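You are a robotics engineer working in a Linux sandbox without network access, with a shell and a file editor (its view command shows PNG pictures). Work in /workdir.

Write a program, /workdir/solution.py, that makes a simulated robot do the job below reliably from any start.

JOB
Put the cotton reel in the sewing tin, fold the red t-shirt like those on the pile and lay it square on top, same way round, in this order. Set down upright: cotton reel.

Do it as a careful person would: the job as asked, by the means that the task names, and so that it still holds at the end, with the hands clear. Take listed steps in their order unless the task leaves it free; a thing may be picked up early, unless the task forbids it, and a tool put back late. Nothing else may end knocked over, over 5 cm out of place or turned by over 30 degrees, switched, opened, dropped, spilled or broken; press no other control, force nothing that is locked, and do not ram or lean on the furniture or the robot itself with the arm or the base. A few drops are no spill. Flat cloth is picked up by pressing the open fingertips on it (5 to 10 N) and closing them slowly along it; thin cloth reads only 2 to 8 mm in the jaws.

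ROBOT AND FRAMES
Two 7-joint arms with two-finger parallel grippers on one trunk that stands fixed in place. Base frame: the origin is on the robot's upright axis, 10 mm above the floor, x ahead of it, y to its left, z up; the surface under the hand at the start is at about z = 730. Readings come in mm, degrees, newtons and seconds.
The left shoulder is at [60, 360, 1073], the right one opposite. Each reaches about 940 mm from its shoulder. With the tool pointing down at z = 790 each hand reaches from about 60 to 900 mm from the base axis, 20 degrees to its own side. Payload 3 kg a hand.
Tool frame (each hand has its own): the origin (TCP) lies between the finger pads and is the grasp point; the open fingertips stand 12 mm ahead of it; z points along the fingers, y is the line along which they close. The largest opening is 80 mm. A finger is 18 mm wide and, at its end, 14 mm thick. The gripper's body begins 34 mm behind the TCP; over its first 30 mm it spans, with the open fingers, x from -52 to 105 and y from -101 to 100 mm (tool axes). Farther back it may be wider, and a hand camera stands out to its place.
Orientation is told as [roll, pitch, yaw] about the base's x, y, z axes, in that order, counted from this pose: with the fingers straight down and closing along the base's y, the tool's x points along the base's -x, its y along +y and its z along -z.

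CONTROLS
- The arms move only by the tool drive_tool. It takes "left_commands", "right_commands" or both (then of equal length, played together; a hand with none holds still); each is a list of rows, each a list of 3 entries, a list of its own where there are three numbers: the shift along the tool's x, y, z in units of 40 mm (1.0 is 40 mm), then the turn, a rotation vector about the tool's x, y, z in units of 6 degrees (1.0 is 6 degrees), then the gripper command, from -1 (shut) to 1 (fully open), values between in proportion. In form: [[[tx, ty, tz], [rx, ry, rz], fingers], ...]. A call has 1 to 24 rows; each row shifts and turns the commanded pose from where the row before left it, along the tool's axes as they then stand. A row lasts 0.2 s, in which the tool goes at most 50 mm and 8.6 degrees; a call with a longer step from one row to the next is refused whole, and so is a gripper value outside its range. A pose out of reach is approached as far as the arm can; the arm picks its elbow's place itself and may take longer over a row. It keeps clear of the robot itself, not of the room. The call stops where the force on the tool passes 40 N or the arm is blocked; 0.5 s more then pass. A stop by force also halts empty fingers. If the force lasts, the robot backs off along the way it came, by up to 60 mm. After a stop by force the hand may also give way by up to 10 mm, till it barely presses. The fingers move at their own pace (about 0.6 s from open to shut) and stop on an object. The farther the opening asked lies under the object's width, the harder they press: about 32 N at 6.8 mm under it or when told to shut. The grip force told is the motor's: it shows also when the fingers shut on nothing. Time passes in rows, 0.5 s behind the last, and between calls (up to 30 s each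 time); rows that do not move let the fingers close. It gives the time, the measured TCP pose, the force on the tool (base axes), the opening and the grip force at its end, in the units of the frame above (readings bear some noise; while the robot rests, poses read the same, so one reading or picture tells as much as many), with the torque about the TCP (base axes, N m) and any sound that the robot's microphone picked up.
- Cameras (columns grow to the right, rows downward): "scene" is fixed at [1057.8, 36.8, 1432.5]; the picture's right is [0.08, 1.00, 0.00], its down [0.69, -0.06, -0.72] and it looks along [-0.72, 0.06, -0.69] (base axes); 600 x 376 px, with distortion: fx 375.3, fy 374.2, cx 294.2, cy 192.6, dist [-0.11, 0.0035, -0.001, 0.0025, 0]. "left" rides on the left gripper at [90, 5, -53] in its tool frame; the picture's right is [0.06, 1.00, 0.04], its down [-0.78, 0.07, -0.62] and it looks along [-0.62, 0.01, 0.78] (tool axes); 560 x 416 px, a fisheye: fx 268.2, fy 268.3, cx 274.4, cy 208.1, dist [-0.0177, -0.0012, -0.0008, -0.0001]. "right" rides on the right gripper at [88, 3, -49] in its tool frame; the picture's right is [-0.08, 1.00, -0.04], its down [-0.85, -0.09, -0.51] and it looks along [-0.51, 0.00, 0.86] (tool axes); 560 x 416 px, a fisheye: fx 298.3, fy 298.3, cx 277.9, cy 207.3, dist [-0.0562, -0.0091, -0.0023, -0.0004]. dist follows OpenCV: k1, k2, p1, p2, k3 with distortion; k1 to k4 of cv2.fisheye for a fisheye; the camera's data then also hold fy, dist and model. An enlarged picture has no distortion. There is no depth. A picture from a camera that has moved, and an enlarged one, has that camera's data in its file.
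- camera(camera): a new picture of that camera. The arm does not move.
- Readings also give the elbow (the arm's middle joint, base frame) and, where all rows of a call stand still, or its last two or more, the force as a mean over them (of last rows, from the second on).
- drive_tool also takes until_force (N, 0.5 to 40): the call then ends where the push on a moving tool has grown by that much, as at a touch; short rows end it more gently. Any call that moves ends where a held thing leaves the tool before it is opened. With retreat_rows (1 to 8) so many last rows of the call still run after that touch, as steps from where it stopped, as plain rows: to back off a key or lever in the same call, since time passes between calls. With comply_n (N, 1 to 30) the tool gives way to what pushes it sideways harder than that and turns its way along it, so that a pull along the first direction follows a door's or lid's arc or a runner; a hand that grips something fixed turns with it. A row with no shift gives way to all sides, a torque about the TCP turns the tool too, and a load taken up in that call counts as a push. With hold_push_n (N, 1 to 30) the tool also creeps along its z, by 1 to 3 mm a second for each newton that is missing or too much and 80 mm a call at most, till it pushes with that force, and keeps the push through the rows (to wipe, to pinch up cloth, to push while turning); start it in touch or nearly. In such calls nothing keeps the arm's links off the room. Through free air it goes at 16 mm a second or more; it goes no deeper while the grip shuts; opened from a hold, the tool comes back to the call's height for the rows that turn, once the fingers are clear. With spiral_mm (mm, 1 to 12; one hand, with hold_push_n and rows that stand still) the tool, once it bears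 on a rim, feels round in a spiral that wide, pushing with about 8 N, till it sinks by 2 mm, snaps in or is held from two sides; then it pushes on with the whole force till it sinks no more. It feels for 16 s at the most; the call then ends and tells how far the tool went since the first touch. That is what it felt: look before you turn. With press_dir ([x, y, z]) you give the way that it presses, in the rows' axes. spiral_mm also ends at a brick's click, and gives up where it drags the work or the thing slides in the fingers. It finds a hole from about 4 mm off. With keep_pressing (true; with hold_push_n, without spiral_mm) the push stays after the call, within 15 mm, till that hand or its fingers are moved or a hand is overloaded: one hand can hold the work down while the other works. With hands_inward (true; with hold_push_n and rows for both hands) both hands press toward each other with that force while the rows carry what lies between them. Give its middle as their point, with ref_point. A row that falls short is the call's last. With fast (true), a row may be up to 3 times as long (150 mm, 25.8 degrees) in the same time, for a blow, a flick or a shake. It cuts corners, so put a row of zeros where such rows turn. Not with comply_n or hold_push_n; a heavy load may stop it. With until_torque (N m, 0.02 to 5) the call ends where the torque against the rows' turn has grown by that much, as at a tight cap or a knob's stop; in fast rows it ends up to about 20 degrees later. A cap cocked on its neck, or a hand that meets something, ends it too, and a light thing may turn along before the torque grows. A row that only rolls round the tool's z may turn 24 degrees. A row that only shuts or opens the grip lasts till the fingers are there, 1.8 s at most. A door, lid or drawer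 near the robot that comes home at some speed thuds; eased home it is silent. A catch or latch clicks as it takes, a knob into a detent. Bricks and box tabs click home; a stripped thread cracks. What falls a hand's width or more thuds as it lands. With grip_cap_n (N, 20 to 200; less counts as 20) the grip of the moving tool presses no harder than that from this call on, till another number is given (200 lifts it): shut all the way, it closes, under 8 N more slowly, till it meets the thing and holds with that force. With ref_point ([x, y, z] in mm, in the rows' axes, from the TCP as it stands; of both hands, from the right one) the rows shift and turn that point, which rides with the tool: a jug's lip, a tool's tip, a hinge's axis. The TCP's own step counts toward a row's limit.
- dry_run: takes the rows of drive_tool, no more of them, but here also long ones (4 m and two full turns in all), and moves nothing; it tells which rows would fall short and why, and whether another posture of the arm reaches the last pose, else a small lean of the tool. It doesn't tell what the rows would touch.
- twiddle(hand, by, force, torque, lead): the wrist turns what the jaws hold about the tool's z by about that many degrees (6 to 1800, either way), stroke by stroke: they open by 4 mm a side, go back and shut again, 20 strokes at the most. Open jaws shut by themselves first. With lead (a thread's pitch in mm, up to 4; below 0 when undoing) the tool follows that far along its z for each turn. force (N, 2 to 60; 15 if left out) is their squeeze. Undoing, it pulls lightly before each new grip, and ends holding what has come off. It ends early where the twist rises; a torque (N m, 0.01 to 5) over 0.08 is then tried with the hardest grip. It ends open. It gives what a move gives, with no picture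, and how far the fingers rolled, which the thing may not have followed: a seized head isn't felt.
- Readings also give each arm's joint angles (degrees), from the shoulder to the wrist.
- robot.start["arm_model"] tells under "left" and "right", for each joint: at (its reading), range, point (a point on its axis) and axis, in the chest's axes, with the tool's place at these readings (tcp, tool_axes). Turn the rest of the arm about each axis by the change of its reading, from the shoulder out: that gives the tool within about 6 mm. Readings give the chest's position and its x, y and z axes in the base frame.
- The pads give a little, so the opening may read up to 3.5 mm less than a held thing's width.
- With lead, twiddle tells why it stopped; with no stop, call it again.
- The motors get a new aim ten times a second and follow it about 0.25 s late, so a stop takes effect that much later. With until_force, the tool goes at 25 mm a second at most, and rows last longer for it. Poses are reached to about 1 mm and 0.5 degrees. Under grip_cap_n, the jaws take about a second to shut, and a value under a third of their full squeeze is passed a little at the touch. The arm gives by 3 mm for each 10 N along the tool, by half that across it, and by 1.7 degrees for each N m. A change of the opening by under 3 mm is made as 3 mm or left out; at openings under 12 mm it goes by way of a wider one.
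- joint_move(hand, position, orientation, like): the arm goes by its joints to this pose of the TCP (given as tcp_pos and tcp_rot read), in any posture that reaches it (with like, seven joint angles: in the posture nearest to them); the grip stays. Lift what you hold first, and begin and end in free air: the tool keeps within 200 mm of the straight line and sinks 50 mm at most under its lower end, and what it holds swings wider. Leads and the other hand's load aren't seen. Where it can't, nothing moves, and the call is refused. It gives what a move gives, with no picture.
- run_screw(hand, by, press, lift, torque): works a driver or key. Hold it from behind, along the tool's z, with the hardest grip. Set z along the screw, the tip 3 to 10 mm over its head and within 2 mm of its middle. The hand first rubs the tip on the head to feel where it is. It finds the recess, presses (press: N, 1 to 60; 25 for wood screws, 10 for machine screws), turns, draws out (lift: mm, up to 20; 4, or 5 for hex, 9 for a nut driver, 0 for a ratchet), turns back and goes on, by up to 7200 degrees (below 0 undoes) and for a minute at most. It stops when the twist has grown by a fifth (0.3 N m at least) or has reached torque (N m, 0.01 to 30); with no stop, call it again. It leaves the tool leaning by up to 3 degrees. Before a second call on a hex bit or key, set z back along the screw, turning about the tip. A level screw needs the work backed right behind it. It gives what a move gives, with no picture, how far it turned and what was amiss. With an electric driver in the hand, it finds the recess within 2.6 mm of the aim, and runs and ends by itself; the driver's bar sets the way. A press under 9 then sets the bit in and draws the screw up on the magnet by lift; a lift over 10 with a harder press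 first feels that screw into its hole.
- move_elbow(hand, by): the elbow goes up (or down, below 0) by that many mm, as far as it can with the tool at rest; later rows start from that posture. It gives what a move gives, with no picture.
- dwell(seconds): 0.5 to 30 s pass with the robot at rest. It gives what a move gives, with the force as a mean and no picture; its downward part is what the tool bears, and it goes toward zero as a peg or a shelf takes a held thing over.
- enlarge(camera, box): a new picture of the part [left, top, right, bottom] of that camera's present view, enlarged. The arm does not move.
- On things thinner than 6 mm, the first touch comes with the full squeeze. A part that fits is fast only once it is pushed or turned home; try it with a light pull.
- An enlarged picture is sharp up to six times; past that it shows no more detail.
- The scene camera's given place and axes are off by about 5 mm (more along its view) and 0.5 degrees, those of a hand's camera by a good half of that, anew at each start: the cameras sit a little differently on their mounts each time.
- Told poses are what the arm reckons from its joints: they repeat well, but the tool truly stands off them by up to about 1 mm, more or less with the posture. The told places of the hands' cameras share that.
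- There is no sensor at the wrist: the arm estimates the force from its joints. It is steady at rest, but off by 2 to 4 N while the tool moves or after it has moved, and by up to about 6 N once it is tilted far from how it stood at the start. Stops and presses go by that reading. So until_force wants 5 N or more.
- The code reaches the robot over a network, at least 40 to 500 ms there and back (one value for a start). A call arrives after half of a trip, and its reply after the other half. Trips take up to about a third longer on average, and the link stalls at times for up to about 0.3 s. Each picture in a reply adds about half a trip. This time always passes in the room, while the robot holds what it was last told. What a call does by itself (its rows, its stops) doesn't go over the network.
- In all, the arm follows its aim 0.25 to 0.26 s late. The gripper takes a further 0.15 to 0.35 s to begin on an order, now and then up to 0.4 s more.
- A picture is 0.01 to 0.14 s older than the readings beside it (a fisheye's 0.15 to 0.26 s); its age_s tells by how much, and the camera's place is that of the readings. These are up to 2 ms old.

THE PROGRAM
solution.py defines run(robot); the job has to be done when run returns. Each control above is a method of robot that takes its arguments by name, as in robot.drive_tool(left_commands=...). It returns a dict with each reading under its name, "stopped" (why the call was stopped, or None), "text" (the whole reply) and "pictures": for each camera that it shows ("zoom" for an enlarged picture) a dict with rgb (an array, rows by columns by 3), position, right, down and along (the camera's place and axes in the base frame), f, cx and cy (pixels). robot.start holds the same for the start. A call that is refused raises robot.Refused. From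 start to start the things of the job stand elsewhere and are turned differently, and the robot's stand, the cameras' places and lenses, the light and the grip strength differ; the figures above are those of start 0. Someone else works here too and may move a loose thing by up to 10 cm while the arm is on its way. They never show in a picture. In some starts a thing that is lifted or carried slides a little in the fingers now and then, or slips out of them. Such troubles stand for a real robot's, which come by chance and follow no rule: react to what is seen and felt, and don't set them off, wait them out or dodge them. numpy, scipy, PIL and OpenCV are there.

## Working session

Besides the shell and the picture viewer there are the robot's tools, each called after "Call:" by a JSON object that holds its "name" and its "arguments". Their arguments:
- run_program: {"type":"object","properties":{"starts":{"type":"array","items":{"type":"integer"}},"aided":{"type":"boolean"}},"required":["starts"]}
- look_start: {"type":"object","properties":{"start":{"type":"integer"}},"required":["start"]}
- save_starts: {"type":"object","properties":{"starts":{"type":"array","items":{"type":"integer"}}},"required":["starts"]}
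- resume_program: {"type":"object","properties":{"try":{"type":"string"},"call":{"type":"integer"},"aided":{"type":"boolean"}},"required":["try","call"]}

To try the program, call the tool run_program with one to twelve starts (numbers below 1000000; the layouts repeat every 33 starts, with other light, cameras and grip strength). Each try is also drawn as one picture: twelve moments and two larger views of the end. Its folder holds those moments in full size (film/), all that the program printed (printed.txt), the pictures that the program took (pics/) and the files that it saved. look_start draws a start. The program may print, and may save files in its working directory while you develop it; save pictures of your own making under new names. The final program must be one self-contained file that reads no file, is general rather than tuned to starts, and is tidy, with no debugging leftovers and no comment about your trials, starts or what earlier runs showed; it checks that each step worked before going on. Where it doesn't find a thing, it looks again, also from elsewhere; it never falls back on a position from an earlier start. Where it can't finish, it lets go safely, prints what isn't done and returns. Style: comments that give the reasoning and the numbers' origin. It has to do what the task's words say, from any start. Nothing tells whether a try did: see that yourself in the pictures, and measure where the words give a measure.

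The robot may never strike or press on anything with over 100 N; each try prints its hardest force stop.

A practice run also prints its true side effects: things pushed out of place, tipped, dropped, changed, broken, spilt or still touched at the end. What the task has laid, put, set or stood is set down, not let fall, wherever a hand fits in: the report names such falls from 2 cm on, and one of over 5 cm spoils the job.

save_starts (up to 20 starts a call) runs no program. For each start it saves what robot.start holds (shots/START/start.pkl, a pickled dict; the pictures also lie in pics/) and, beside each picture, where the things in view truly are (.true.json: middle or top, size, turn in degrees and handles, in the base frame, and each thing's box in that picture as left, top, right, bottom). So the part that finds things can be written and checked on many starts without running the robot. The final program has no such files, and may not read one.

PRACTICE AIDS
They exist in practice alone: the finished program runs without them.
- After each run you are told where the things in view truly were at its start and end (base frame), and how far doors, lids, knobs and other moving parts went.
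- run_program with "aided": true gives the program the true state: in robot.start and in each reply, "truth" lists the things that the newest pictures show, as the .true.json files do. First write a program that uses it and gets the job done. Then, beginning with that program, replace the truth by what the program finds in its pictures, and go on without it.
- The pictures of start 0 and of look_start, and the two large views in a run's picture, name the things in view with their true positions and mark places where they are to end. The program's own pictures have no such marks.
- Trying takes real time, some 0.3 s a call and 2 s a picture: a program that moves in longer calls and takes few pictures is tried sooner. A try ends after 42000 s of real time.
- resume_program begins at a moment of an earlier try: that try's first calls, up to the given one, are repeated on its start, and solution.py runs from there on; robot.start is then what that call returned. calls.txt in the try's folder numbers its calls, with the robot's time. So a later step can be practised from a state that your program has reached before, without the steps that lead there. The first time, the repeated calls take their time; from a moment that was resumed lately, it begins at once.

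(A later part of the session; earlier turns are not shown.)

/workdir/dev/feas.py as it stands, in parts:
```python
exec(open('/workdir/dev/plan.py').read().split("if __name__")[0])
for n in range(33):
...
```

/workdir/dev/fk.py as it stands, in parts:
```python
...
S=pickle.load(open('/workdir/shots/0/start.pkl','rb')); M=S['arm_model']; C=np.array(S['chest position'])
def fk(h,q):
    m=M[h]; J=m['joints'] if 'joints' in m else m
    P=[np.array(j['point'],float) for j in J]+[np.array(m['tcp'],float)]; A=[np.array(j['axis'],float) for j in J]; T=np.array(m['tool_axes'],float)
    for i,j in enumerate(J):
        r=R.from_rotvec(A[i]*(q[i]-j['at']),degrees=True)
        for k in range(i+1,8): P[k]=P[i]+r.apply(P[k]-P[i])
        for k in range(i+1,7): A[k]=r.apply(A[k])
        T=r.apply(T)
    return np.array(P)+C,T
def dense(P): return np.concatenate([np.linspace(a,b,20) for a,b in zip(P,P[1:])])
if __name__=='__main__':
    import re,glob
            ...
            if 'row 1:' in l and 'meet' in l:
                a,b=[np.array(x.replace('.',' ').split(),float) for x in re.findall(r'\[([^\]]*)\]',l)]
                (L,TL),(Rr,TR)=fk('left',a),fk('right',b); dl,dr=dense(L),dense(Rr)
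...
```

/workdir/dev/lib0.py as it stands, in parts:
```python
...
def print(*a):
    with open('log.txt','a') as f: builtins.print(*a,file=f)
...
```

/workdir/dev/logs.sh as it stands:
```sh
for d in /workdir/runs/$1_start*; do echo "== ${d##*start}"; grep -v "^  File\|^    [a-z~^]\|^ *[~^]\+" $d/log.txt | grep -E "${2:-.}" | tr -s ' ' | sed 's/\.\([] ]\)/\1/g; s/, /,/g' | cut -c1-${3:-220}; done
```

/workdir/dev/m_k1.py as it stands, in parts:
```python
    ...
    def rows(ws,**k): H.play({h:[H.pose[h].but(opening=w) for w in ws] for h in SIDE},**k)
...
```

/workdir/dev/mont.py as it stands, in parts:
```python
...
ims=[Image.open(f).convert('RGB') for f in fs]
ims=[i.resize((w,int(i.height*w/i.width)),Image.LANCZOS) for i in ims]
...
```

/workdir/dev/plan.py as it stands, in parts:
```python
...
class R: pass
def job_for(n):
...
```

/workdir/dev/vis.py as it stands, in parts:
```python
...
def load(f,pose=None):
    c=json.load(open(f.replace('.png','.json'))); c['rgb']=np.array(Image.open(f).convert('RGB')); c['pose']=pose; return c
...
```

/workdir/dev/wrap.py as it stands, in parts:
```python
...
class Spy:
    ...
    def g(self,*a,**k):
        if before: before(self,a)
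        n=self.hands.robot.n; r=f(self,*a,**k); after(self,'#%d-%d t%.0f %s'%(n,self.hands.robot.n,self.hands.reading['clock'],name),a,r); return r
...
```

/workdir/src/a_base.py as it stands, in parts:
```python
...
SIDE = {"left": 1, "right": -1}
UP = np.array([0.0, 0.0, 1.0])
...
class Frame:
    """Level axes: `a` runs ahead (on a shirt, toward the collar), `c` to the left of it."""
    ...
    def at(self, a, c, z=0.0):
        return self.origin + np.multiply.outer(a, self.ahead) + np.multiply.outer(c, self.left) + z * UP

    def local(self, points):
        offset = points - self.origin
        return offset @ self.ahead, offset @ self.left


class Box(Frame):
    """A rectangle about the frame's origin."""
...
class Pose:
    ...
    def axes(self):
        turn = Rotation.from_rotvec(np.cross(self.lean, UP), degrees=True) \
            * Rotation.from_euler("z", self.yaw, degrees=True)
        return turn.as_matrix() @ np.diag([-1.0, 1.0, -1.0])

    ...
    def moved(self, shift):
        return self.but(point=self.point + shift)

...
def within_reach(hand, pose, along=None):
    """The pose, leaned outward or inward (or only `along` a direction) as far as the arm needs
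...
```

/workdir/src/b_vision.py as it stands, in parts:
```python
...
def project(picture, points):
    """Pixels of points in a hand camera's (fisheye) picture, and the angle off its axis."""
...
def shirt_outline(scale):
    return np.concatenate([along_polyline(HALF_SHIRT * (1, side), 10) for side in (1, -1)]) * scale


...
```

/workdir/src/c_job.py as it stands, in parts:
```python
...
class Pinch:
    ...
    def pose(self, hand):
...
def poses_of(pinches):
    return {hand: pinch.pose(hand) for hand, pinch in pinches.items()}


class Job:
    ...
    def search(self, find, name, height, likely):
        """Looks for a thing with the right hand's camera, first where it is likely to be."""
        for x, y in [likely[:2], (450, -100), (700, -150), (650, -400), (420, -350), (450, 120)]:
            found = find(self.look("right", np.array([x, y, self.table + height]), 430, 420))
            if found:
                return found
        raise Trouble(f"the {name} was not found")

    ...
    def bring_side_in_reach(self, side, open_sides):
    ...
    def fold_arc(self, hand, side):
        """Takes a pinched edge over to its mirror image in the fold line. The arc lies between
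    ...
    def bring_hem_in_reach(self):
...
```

```bash
cd /workdir && sed -i "s/J=m\['joints'\] if 'joints' in m else m/J=[dict(point=p,axis=a,at=t) for p,a,t in zip(m['point'],m['axis'],m['at'])]/" dev/fk.py && python3 dev/fk.py; python3 -c "
import pickle;S=pickle.load(open('shots/0/start.pkl','rb'));print(S['arm_model']['left'])"; grep -l "meet" runs/02[0-8]*/log.txt; ls -d runs/02[5-8]*
```

```text
dict_keys(['at', 'range', 'point', 'axis', 'slides', 'tcp', 'tool_axes'])
start69 L [740.  58. 815.] R [453.  25. 852.] d 195 seg 3.70 5.95 [ 571.  131. 1067.] [454.  25. 952.]
start69 L [735.  55. 810.] R [449.  60. 857.] d 182 seg 3.65 5.95 [ 558.  147. 1072.] [448.  60. 957.]
start69 L [733.  41. 816.] R [459.  30. 858.] d 177 seg 3.70 5.95 [ 566.  120. 1067.] [459.  29. 958.]
start73 L [758. -36. 802.] R [426.  25. 836.] d 174 seg 3.60 5.90 [ 533.  105. 1046.] [423.  20. 941.]
start73 L [753. 192. 808.] R [485.  98. 844.] d 199 seg 3.70 5.95 [ 580.  221. 1069.] [485.  99. 944.]
start73 L [752. 183. 804.] R [480. 119. 851.] d 185 seg 3.70 5.95 [ 581.  224. 1065.] [480. 120. 951.]
start73 L [759. 195. 810.] R [475. 141. 851.] d 190 seg 3.65 5.85 [ 570.  243. 1080.] [470. 132. 962.]
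start76 L [759.  20. 792.] R [457.  35. 838.] d 178 seg 3.65 5.95 [ 564.  133. 1041.] [457.  34. 938.]
start76 L [754.  11. 793.] R [452.  54. 835.] d 173 seg 3.65 5.95 [ 565.  135. 1041.] [453.  55. 935.]
start76 L [755.   4. 797.] R [493. -67. 844.] d 205 seg 3.85 5.95 [ 620.   79. 1008.] [492. -68. 944.]
start77 L [ 704. -100.  810.] R [ 472. -204.  854.] d 221 seg 5.20 5.95 [617. -38. 976.] [ 472. -204.  954.]
start77 L [707. -99. 810.] R [ 466. -190.  854.] d 222 seg 5.20 5.95 [623. -34. 976.] [ 466. -190.  954.]
start77 L [ 701. -103.  804.] R [ 452. -177.  850.] d 221 seg 5.20 5.95 [621. -35. 971.] [ 453. -178.  949.]
start83 L [708. -95. 809.] R [ 479. -208.  850.] d 224 seg 5.25 5.95 [623. -39. 970.] [ 478. -208.  950.]
start83 L [703. -97. 800.] R [ 473. -193.  850.] d 216 seg 5.20 5.95 [618. -34. 967.] [ 473. -193.  950.]
start83 L [709. -92. 800.] R [ 470. -185.  850.] d 224 seg 5.20 5.95 [626. -27. 967.] [ 469. -185.  950.]
start85 L [800.  68. 793.] R [487.  29. 838.] d 171 seg 3.70 5.95 [ 585.  143. 1021.] [487.  30. 938.]
start85 L [795.  64. 786.] R [478.  48. 832.] d 171 seg 3.65 5.95 [ 574.  153. 1028.] [479.  48. 932.]
start85 L [792.  71. 781.] R [487.  29. 838.] d 169 seg 3.65 5.95 [ 569.  148. 1026.] [487.  30. 938.]
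start92 L [761.   8. 804.] R [465.   8. 846.] d 178 seg 3.70 5.95 [ 576.  109. 1041.] [465.   8. 946.]
start92 L [755.   6. 798.] R [456.  38. 844.] d 171 seg 3.65 5.95 [ 562.  128. 1044.] [455.  39. 944.]
start92 L [758.   9. 798.] R [494. -87. 844.] d 223 seg 3.85 5.95 [ 622.   83. 1009.] [494. -87. 944.]
{'at': [0.72, -14.26, 4.68, 143.87, 1.49, 50.37, 4.3], 'range': [[-164.0, 164.0], [-99.0, 99.0], [-164.0, 164.0], [6.0, 174.0], [-164.0, 164.0], [-33.0, 179.0], [-209.0, 119.0]], 'point': [[60.0, 360.0, 0.0], [60.0, 360.0, 0.0], [-17.8, 361.0, 306.3], [61.8, 353.3, 326.5], [408.9, 325.0, 145.0], [408.9, 325.0, 145.0], [496.6, 318.4, 38.0]], 'axis': [[0.0, 0.0, -1.0], [0.0126, 0.9999, 0.0], [0.2463, -0.0031, -0.9692], [0.0916, 0.9956, 0.0201], [-0.7678, 0.0577, 0.6381], [0.075, 0.9972, 0.0], [0.0004, 0.0, 1.0]], 'slides': [False, False, False, False, False, False, False], 'tcp': [496.6, 318.4, -62.0], 'tool_axes': [[-1.0, 0.0, 0.0004], [0.0, 1.0, 0.0], [-0.0004, 0.0, -1.0]]}
runs/020_start2/log.txt
runs/022_start1/log.txt
runs/022_start13/log.txt
runs/022_start9/log.txt
runs/023_start0/log.txt
runs/023_start3/log.txt
runs/023_start5/log.txt
runs/026_start0/log.txt
runs/026_start19/log.txt
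runs/026_start2/log.txt
runs/026_start25/log.txt
runs/027_start35/log.txt
runs/028_start1/log.txt
runs/028_start33/log.txt
runs/028_start5/log.txt
runs/028_start7/log.txt
runs/025_start0
runs/026_start0
runs/026_start1
runs/026_start12
runs/026_start13
runs/026_start19
runs/026_start2
runs/026_start25
runs/026_start8
runs/027_start0
runs/027_start1
runs/027_start12
runs/027_start13
runs/027_start2
runs/027_start25
runs/027_start34
runs/027_start35
runs/028_start0
runs/028_start1
runs/028_start2
runs/028_start3
runs/028_start33
runs/028_start34
runs/028_start35
runs/028_start5
runs/028_start6
runs/028_start7
runs/028_start8
runs/028_start9
```

```bash
cd /workdir && cat > dev/coll.py <<'EOF'
import sys; sys.path.insert(0,'/workdir/dev')
import numpy as np
from fk import fk,M,C
from scipy.optimize import least_squares
from scipy.spatial.transform import Rotation as R
DH=[(0,0,0),(0,0,-90),(0,316,90),(82.5,0,90),(-82.5,384,-90),(0,0,90),(88,0,90)]
SP={1:[(0,-80,0,55),(0,-30,0,60),(0,0,-120,60),(0,0,-170,60)],
2:[(0,0,30,55),(0,0,80,55),(0,-120,0,55),(0,-170,0,55)],
3:[(0,0,-60,50),(0,0,-100,60),(80,60,0,52),(80,20,0,52)],
4:[(0,0,20,52),(0,0,60,52),(-80,95,0,55),(-80,60,0,52)],
5:[(0,30,0,50),(0,82,0,50),(0,0,-220,55),(0,30,-190,50),(0,52,-170,45),(0,70,-130,38),(0,80,-90,36),(0,85,-50,38)],
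6:[(0,0,9,50),(88,35,0,45),(88,0,0,45),(88,-15,0,45)],
7:[(0,0,70,45)]}
HAND=[(0,y,z,30) for y in(-72,-36,0,36,72) for z in(-62,-85)]+[(89,4,-55,20),(65,0,-75,15)]
def spheres(h,j):
    s=-1 if h=='left' else 1
    q=[s*j[0],j[1],s*j[2],-j[3],s*j[4],180-j[5],0]
    p=np.array([60,-360.*s,1073]); A=np.eye(3); out=[]
    for i,((a,d,al),t) in enumerate(zip(DH,q)):
        p=p+A[:,0]*a; A=A@R.from_euler('XZ',[al,t],degrees=True).as_matrix(); p=p+A[:,2]*d
        out+=[[*(p+A@x[:3]),x[3],i+1] for x in SP[i+1]]
    P,T=fk(h,j); assert np.linalg.norm(p+207*A[:,2]-P[-1])<8,(p+207*A[:,2],P[-1])
    out+=[[*(P[-1]+np.array(x[:3])@T),x[3],8+(x[0]>0)] for x in HAND]
    return np.array(out)
def gap(a,b):
    L,Rr=spheres('left',a),spheres('right',b)
    D=np.linalg.norm(L[:,None,:3]-Rr[:,:3],axis=2)-L[:,None,3]-Rr[:,3]; i,j=np.unravel_index(D.argmin(),D.shape)
    return D.min(),int(L[i,4]),int(Rr[j,4])
def ik(h,pose,j3=0):
    s=1 if h=='left' else -1; o=pose.point-[60,360*s,0]; hd=-s*np.degrees(np.arctan2(o[1],o[0]))
    def f(v):
        P,T=fk(h,[v[0],v[1],j3,*v[2:]]); return np.r_[P[-1]-pose.point,100*(T.T-pose.axes()).ravel()]
    v=least_squares(f,[hd,40,100,0,40,hd+pose.yaw*s],max_nfev=12).x
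    return np.array([v[0],v[1],j3,*v[2:]])
if __name__=='__main__':
    import re,glob
    np.set_printoptions(suppress=True,precision=0,linewidth=200)
    for f in sorted(glob.glob('/workdir/runs/%s*/log.txt'%sys.argv[1])):
        for l in open(f):
            if 'row 1:' in l and 'meet the other' in l:
                J=[np.array(x.replace('.',' ').split(),float) for x in re.findall(r'\[([^\]]*)\]',l)]
                if len(J)==2 and len(J[0])==7: print(f[14:-8],l.split()[0],'%.0f %d %d'%gap(*J),fk('left',J[0])[0][-1],fk('right',J[1])[0][-1])
EOF
python3 dev/coll.py '0[23]'; cat dev/feas.py
```

```text
exec(open('/workdir/dev/plan.py').read().split("if __name__")[0])
for n in range(33):
    j=job_for(n); j.near_edge=j.shirt.at(*shirt_outline(1).T)[:,0].min(); out=[n,j.shirt.origin[:2].round(),round(j.shirt.heading)]; state=[1,-1]
    def pts(sides):
        o=shirt_outline(1); w=90+15*o[:,0]/480
        o[:,1]=np.clip(o[:,1],-999 if -1 in sides else -w,999 if 1 in sides else w); o=np.concatenate([o*(1,k) for k in np.linspace(0,1,60)]); return j.shirt.at(*o.T)
    j.see_shirt=lambda s:pts(s)
    def sl(p,s):
        out.append('%d,%d'%tuple(s[:2])+'/%d'%max(np.linalg.norm(within_reach(h,q.moved(s)).lean) for h,q in p.items())); j.shirt=Frame(j.shirt.origin+s,j.shirt.heading)
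    j.slide_shirt=sl; j.see_strip=lambda:(Box(j.shirt.at(242,0),j.shirt.heading,484,196),pts([]))
    try:
        j.bring_side_in_reach(-1,[-1,1]); out.append('|'); j.bring_side_in_reach(1,[1]); out.append('|'); j.bring_hem_in_reach()
    except Trouble as e: out.append(str(e))
    print(*out)Traceback (most recent call last):
  File "/workdir/dev/coll.py", line 41, in <module>
    J=[np.array(x.replace('.',' ').split(),float) for x in re.findall(r'\[([^\]]*)\]',l)]
       ~~~~~~~~^^^^^^^^^^^^^^^^^^^^^^^^^^^^^^^^^^
ValueError: could not convert string to float: '6,'
```

```bash
cd /workdir && sed -i "s/x.replace('.',' ').split()/x.replace('.',' ').replace(',',' ').split()/" dev/coll.py; python3 dev/coll.py '02[5-9]' | cut -c1-100;  python3 dev/coll.py '03' | cut -c1-30 | paste - - - -; cat dev/plan.py | head -20
```

```text
031_start69 #76 60 5 6 [740.  	031_start69 #90 50 5 6 [735.  	031_start69 #105 48 5 6 [733. 	031_start73 #90 40 5 6 [758. -
031_start73 #126 53 5 6 [753. 	031_start73 #137 42 5 6 [752. 	031_start73 #147 46 5 6 [759. 	031_start76 #77 56 5 6 [759.  
031_start76 #91 48 5 6 [754.  	031_start76 #106 64 6 8 [755. 	031_start77 #74 69 8 8 [ 704. 	031_start77 #88 69 6 8 [707. -
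031_start77 #102 69 6 8 [ 701.	031_start83 #79 63 8 8 [708. -	031_start83 #93 64 6 8 [703. -	031_start83 #107 70 6 8 [709. 
031_start85 #75 41 5 6 [800.  	031_start85 #90 37 5 6 [795.  	031_start85 #105 39 5 6 [792. 	031_start92 #76 57 5 6 [761.  
031_start92 #90 50 5 6 [755.  	031_start92 #105 75 6 8 [758. 		
import sys,json,glob,pickle
src=''.join(open('/workdir/src/'+f).read() for f in ('a_base.py','b_vision.py','c_job.py'))
exec(compile(src,'src','exec'))
np.set_printoptions(suppress=True,precision=0,linewidth=200)
def truth(n):
    T={}
    for f in glob.glob(f'/workdir/shots/{n}/pics/*.true.json'):
        d=json.load(open(f)); d=d if isinstance(d,list) else d.get('things',d)
        for t in d:
            k=t['name']+('_top' if 'top' in t else '')
            if k.startswith('folded') and k in T and T[k]['centre'][2]>t['centre'][2]+8: continue
            T[k]=t
    return T
class R: pass
def job_for(n):
    r=R(); r.start=pickle.load(open(f'/workdir/shots/{n}/start.pkl','rb')); j=Job(r); T=truth(n)
    s=T['red t-shirt']; o=np.array(s['own_corners'],float); neck=np.array(s['neck'],float)
    j.table=neck[2]-1
    h=heading_of(o[1]-o[0])-90 if abs(np.linalg.norm(o[1]-o[0])-364)<12 else heading_of(o[2]-o[3])-90
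    j.shirt=Frame(at_height(neck-486*direction(h),j.table),h)
```

```bash
cd /workdir && cat > dev/feas2.py <<'EOF'
exec(open('/workdir/dev/plan.py').read().split("if __name__")[0])
sys.path.insert(0,'/workdir/dev'); import coll
from multiprocessing import Pool
def G(P,up=0):
    return coll.gap(coll.ik('left',P['left']),coll.ik('right',P['right'].moved(up*UP),10))[0]
def one(n):
    j=job_for(n); j.near_edge=j.shirt.at(*shirt_outline(1).T)[:,0].min(); out=[n,j.shirt.origin[:2].round(),round(j.shirt.heading)]
    def pts(sides):
        o=shirt_outline(1); w=90+15*o[:,0]/480
        o[:,1]=np.clip(o[:,1],-999 if -1 in sides else -w,999 if 1 in sides else w); o=np.concatenate([o*(1,k) for k in np.linspace(0,1,60)]); return j.shirt.at(*o.T)
    j.see_shirt=lambda s:pts(s)
    def sl(p,s):
        t='%d,%d'%tuple(s[:2])
        if len(p)>1:
            p={h:within_reach(h,within_reach(h,q.moved(s)).moved(-s)) for h,q in p.items()}
            t+='(%d %d)'%(G(p),G({h:q.moved(s) for h,q in p.items()}))
        out.append(t); j.shirt=Frame(j.shirt.origin+s,j.shirt.heading)
    j.slide_shirt=sl; j.see_strip=lambda:(Box(j.shirt.at(242,0),j.shirt.heading,484,196),pts([]))
    try:
        for side,op in((-1,[-1,1]),(1,[1])):
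            P=poses_of(j.bring_side_in_reach(side,op)[0]); j.hands.pose=dict(P); A={h:j.fold_arc(h,side) for h in SIDE}
            out.append('F[%d %d %d] |'%(G(P),G({h:A[h][6] for h in A}),G({h:A[h][-1] for h in A})))
        j.bring_hem_in_reach()
    except Trouble as e: out.append(str(e))
    return ' '.join(map(str,out))
for l in Pool(8).map(one,range(33)): print(l)
EOF
OMP_NUM_THREADS=1 python3 dev/feas2.py
```

```text
0 [387. 247.] 1 0,50 F[53 82 92] | 0,-150(58 50) F[120 120 28] |
1 [318. 217.] 5 F[89 108 96] | 0,-110(86 87) F[83 130 71] |
2 [318. 176.] 15 F[105 128 112] | 0,-150(103 115) F[117 165 81] | 0,20(121 119)
3 [430. 332.] -10 -9,20 F[48 62 70] | -30,-220(50 45) F[91 89 6] | 0,70(40 45)
4 [288. 181.] 12 0,40 F[114 127 69] | 0,-190(106 117) F[103 155 85] | 30,50(120 115)
5 [398. 237.] 8 F[47 76 80] | 0,-150(55 58) F[114 128 27] | 0,40(82 78)
6 [353. 313.] 3 F[77 95 89] | 0,-190(73 71) F[110 129 48] | 10,60(88 80)
7 [423. 216.] -5 F[13 48 52] | 0,-90(25 10) F[83 85 2] |
8 [331. 209.] 0 F[76 100 93] | 0,-60(77 74) F[92 124 66] |
9 [328. 220.] 13 F[96 118 98] | 0,-180(94 106) F[116 164 71] | 0,30(119 116)
10 [453. 233.] -11 0,80 F[13 42 43] | -30,-200(24 9) F[61 72 3] |
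11 [379. 200.] -7 0,20 F[41 70 68] | 0,-80(49 38) F[110 101 23] |
12 [363.  49.] 3 -19,90 F[72 96 98] | F[96 130 58] |
13 [258. 300.] 16 F[126 66 4] | 79,-180(79 98) F[62 115 86] | 60,100(114 80)
14 [445. 270.] 7 -9,40 F[20 55 87] | 0,-220(44 52) F[94 108 32] | 0,70(62 55)
15 [337. 149.] -4 0,20 F[63 91 89] | F[81 131 63] |
16 [276. 347.] 8 F[117 57 17] | 39,-190(76 92) F[57 97 88] | 60,60(105 78)
17 [390. 212.] -8 F[32 63 63] | -10,-70(42 37) F[110 102 22] |
18 [253. 311.] 4 0,30 F[123 39 3] | 59,-190(64 85) F[62 103 83] | 60,20(98 74)
19 [448. 299.] -2 0,20 F[10 43 58] | -10,-200(33 32) F[85 90 11] | 0,50(34 34)
20 [267. 237.] 10 10,100 F[115 60 16] | 49,-210(80 92) F[67 115 80] | 40,30(107 90)
21 [345. 232.] -3 F[68 93 85] | 0,-70(70 65) F[87 128 58] |
22 [314. 119.] 2 0,70 F[86 109 100] | F[40 97 89] | 29,-50(86 72)
23 [357. 139.] -1 -9,50 F[63 90 88] | 0,-30(68 66) F[90 126 58] |
24 [298. 211.] 14 F[110 123 72] | 0,-180(102 116) F[97 155 87] | 50,80(120 108)
25 [355. 163.] 4 F[65 88 92] | F[83 128 59] |
26 [452. 290.] -11 0,20 F[13 40 44] | -40,-190(22 13) F[71 78 0] | 0,40(27 31)
27 [362. 233.] 18 F[81 105 100] | 0,-230(81 107) F[142 177 69] | 0,90(123 115)
28 [358. 242.] -5 F[60 85 78] | 0,-90(63 54) F[106 118 44] |
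29 [406. 197.] -8 -9,80 F[42 70 70] | -10,-140(46 33) F[106 99 15] |
30 [338. 252.] -2 0,40 F[83 98 91] | 0,-130(77 71) F[83 133 63] |
31 [319. 207.] 12 0,30 F[98 115 80] | 0,-190(93 104) F[103 157 74] | 20,60(118 110)
32 [335. 137.] -1 0,80 F[74 100 92] | 0,-60(76 73) F[87 129 63] |
```

```bash
cd /workdir && fs=""; for s in 70 87 88 90; do d=runs/031_start$s; fs="$fs $(ls $d/o_strip* | tail -1) $(ls $d/o_packet* | tail -1) $(ls $d/o_pile* | tail -1) $(ls $d/pics/*_zoom.png | tail -1)"; done; cat dev/mont.py; cat > dev/rows.py <<'EOF'
# rows.py run height kinds starts...   kinds e.g. strip,packet,pile,zoom ; several starts per row if they fit
import sys,glob
from PIL import Image,ImageDraw
run,H,kinds=sys.argv[1],int(sys.argv[2]),sys.argv[3].split(',')
tiles=[]
for s in sys.argv[4:] or sorted(int(d.split('start')[1]) for d in glob.glob(f'/workdir/runs/{run}_start*')):
    d=f'/workdir/runs/{run}_start{s}'; ims=[]
    for k in kinds:
        k,_,i=k.partition(':')
        f=sorted(glob.glob(f'{d}/pics/*_{k}.png' if k in('zoom','right','left') else f'{d}/o_{k}_*'))
        try: im=Image.open(f[int(i or -1)]).convert('RGB')
        except IndexError: continue
        ims.append(im.resize((im.width*H//im.height,H),Image.LANCZOS))
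    if not ims: continue
    t=Image.new('RGB',(sum(i.width for i in ims)+4,H),'white'); x=0
    for i in ims: t.paste(i,(x,0)); x+=i.width
    ImageDraw.Draw(t).text((3,3),str(s),fill='yellow'); tiles.append(t)
x=y=W=0; pos=[]
for t in tiles:
    if x and x+t.width>1560: x=0;y+=H+3
    pos.append((x,y)); x+=t.width; W=max(W,x)
o=Image.new('RGB',(W,y+H),'white')
for t,p in zip(tiles,pos): o.paste(t,p)
o.save('/tmp/a.png')
EOF
python3 dev/rows.py 031 300 strip,packet,pile,zoom 70 87 88 90
```

```text
import sys,glob,os
from PIL import Image,ImageDraw
out,cols,w=sys.argv[1],int(sys.argv[2]),int(sys.argv[3]); fs=sys.argv[4:]
ims=[Image.open(f).convert('RGB') for f in fs]
ims=[i.resize((w,int(i.height*w/i.width)),Image.LANCZOS) for i in ims]
h=max(i.height for i in ims)
W=Image.new('RGB',(w*cols,h*((len(ims)+cols-1)//cols)))
for k,i in enumerate(ims):
    ImageDraw.Draw(i).text((3,3),fs[k].replace('runs/','').replace('pics/',''),fill=(0,255,255)); W.paste(i,(w*(k%cols),h*(k//cols)))
W.save(out)
```

View /tmp/a.png

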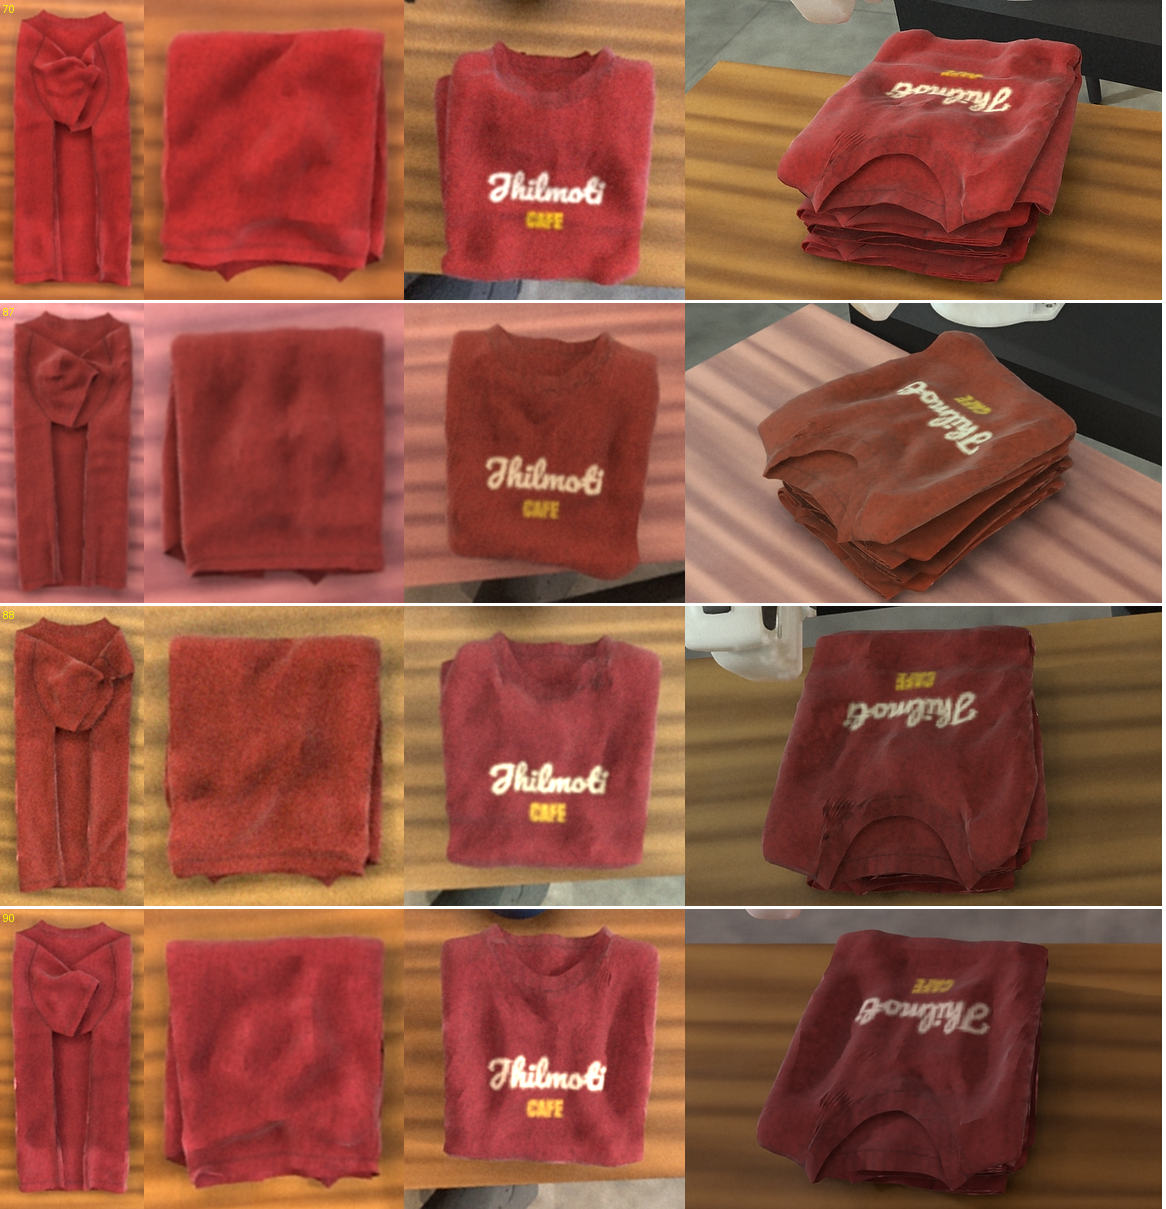

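```bash
cd /workdir && bash dev/logs.sh 031 'PACK|see_packet|close_on' 150 | grep -v "^==.*\(69\|72\|73\|76\|77\|83\|85\|92\)" | sed 's/#[0-9-]* t[0-9]* //'; python3 dev/rows.py 031 220 packet:0,packet:1,packet:2 70 87 88 90
```

```text
== 70
close_on l w2.0 g39 z13 r w1.2 g36 z12 MISS
close_on r w3.8 g16 z10
close_on l w2.3 g32 z11 r w2.3 g30 z11
close_on l w4.6 g40 z12 r w3.8 g41 z11
see_packet [608 161 742] h-169.6 236x218
 PACK own [[-122,59,0],[-114,-19,0],[-32,29,18],[-12,-51,1]] neck [-118,-12,-3] cor [[-111,-107],[112,-108],[113,95],[-115,108]] top 29
see_packet [608 162 742] h-169.6 236x219
 PACK own [[-122,60,0],[-114,-19,0],[-31,29,18],[-11,-51,1]] neck [-118,-12,-3] cor [[-111,-107],[112,-108],[113,95],[-114,108]] top 29
see_packet [540 115 742] h-68.6 236x218
 PACK own [[-122,64,-1],[-113,-14,0],[-32,30,10],[-11,-47,2]] neck [-118,-8,-3] cor [[-115,113],[-111,-103],[111,-103],[108,103]] top 28
see_packet [537 114 742] h7.5 234x218
 PACK own [[-118,65,-1],[-108,-15,-1],[-29,30,12],[-8,-48,1]] neck [-115,-7,-3] cor [[-111,113],[-108,-103],[114,-103],[111,102]] top 28
close_on l w6.4 g24 z16 r w6.1 g17 z16
close_on l w2.2 g26 z16 r w2.5 g26 z15
== 87
close_on l w2.5 g32 z14 r w3.2 g34 z15
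close_on l w2.5 g26 z14 r w2.5 g34 z18
close_on l w3.8 g34 z15 r w4.5 g34 z16
see_packet [653 117 739] h175.2 241x216
 PACK own [[-124,23,2],[-107,-59,4],[-23,46,11],[-23,-43,5]] neck [-112,17,1] cor [[-114,-100],[116,-96],[114,98],[-102,111]] top 35
see_packet [653 118 739] h175.2 242x216
 PACK own [[-125,23,2],[-108,-59,4],[-23,46,11],[-24,-43,5]] neck [-112,17,1] cor [[-114,-99],[115,-96],[114,98],[-102,111]] top 35
see_packet [623 120 739] h-82.5 242x216
 PACK own [[-120,22,1],[-103,-58,4],[-18,43,10],[-19,-46,5]] neck [-107,16,1] cor [[-95,110],[-109,-102],[118,-100],[115,100]] top 33
see_packet [627 122 739] h-16.7 241x216
 PACK own [[-121,18,1],[-104,-58,4],[-19,40,10],[-21,-50,5]] neck [-108,12,1] cor [[-97,106],[-112,-105],[116,-105],[113,95]] top 33
close_on l w7.0 g18 z18 r w6.8 g17 z20
== 88
close_on l w2.6 g24 z15 r w2.6 g27 z16
close_on l w2.4 g32 z14 r w2.7 g32 z16
close_on l w4.5 g32 z15 r w4.8 g32 z16
see_packet [642 104 738] h-175.9 238x212
 PACK own [[-120,31,5],[-119,-27,5],[-32,47,16],[-20,-29,5]] neck [-117,1,2] cor [[-109,-104],[112,-104],[113,101],[-118,95]] top 35
see_packet [641 104 738] h-175.9 238x212
 PACK own [[-121,31,5],[-120,-27,5],[-33,47,16],[-21,-30,5]] neck [-118,1,2] cor [[-110,-104],[111,-104],[112,100],[-119,95]] top 35
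see_packet [617 69 738] h-78.9 236x209
 PACK own [[-117,35,5],[-116,-20,5],[-29,51,14],[-18,-25,5]] neck [-115,6,2] cor [[-115,99],[-107,-100],[113,-97],[115,101]] top 32
see_packet [617 69 738] h-9.3 236x210
 PACK own [[-113,34,5],[-113,-20,5],[-27,50,15],[-14,-27,5]] neck [-111,4,2] cor [[-112,99],[-105,-100],[116,-99],[119,99]] top 32
close_on l w7.8 g17 z18 r w7.0 g16 z20
== 90
close_on l w2.5 g29 z12 r w2.5 g24 z14
close_on l w2.5 g25 z12 r w2.5 g28 z13
 TROUBLE the arm was stopped in row 10 (left hand): the force on the tool passed its limit at 40 N (the readi ['fold_in_half','pinch','close_on']
close_on l w4.5 g32 z13 r w5.0 g32 z14
see_packet [589 160 752] h-172.0 241x214
 PACK own [[-121,24,2],[-114,-35,2],[-22,45,10],[-18,-43,4]] neck [-111,4,0] cor [[115,-101],[112,104],[-101,108],[-113,-93]] top 38
see_packet [588 160 752] h-172.0 241x214
 PACK own [[-121,24,2],[-115,-34,2],[-23,46,10],[-19,-43,4]] neck [-111,5,0] cor [[115,-101],[112,105],[-102,108],[-114,-93]] top 38
see_packet [546 141 752] h-70.3 238x213
 PACK own [[-118,21,2],[-108,-35,2],[-19,43,8],[-16,-45,4]] neck [-109,2,0] cor [[-100,106],[-101,-102],[119,-103],[116,102]] top 38
see_packet [547 144 752] h2.8 238x213
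 PACK own [[-119,20,2],[-106,-36,2],[-21,40,8],[-17,-48,4]] neck [-110,-1,0] cor [[-99,104],[-111,-97],[117,-106],[114,99]] top 30
close_on l w7.8 g12 z20 r w7.6 g15 z17
```

View /tmp/a.png

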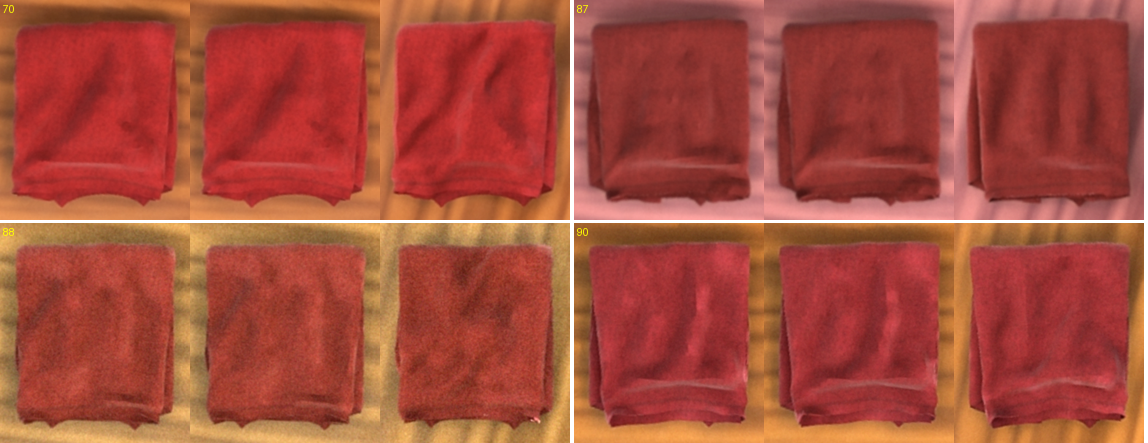

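```bash
cd /workdir && cat > /tmp/g.py <<'EOF'
exec(open('/workdir/dev/plan.py').read().split("if __name__")[0])
from PIL import Image
ims=[]
for s in (70,87,88,90):
    d=f'/workdir/runs/031_start{s}'; L=open(d+'/log.txt').read().split('\n')
    l=[x for x in L if 'see_packet' in x][0]; n=int(re.match(r'#(\d+)',l).group(1))
    o=np.array(re.search(r'\[(.*?)\]',l).group(1).split(),float); h=float([re.search(r' h(\S+)',x).group(1) for x in L if 'see_strip' in x][-1])
    k=sum(1 for c in open(d+'/calls.txt') if 'camera' in c and int(c.split()[0])<=n)
    fs=sorted(f for f in glob.glob(d+'/pics/*.png') if '/000_' not in f); f=fs[k-1]
    p=json.load(open(f[:-4]+'.json')); p['rgb']=np.array(Image.open(f).convert('RGB'))
    F=Frame(o,h); a,c=np.meshgrid(np.arange(180,-180,-1.),np.arange(180,-180,-1.),indexing='ij')
    u,v,_=project(p,F.at(a,c,3)); im=cv2.remap(p['rgb'],u.astype('f'),v.astype('f'),cv2.INTER_CUBIC); im[::6,[80,180,280]]=255; ims.append(im)
    print(f,np.array(F.local(np.array(p['position']))),p['position'][2]-o[2])
Image.fromarray(np.hstack(ims)).save('/tmp/a.png')
EOF
python3 /tmp/g.py
```

```text
/workdir/runs/031_start70/pics/202_left.png [-118.  180.] 238.0
/workdir/runs/031_start87/pics/173_left.png [-120.  179.] 241.20000000000005
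/workdir/runs/031_start88/pics/177_left.png [-107.  175.] 241.70000000000005
/workdir/runs/031_start90/pics/194_left.png [-105.  183.] 238.60000000000002
```

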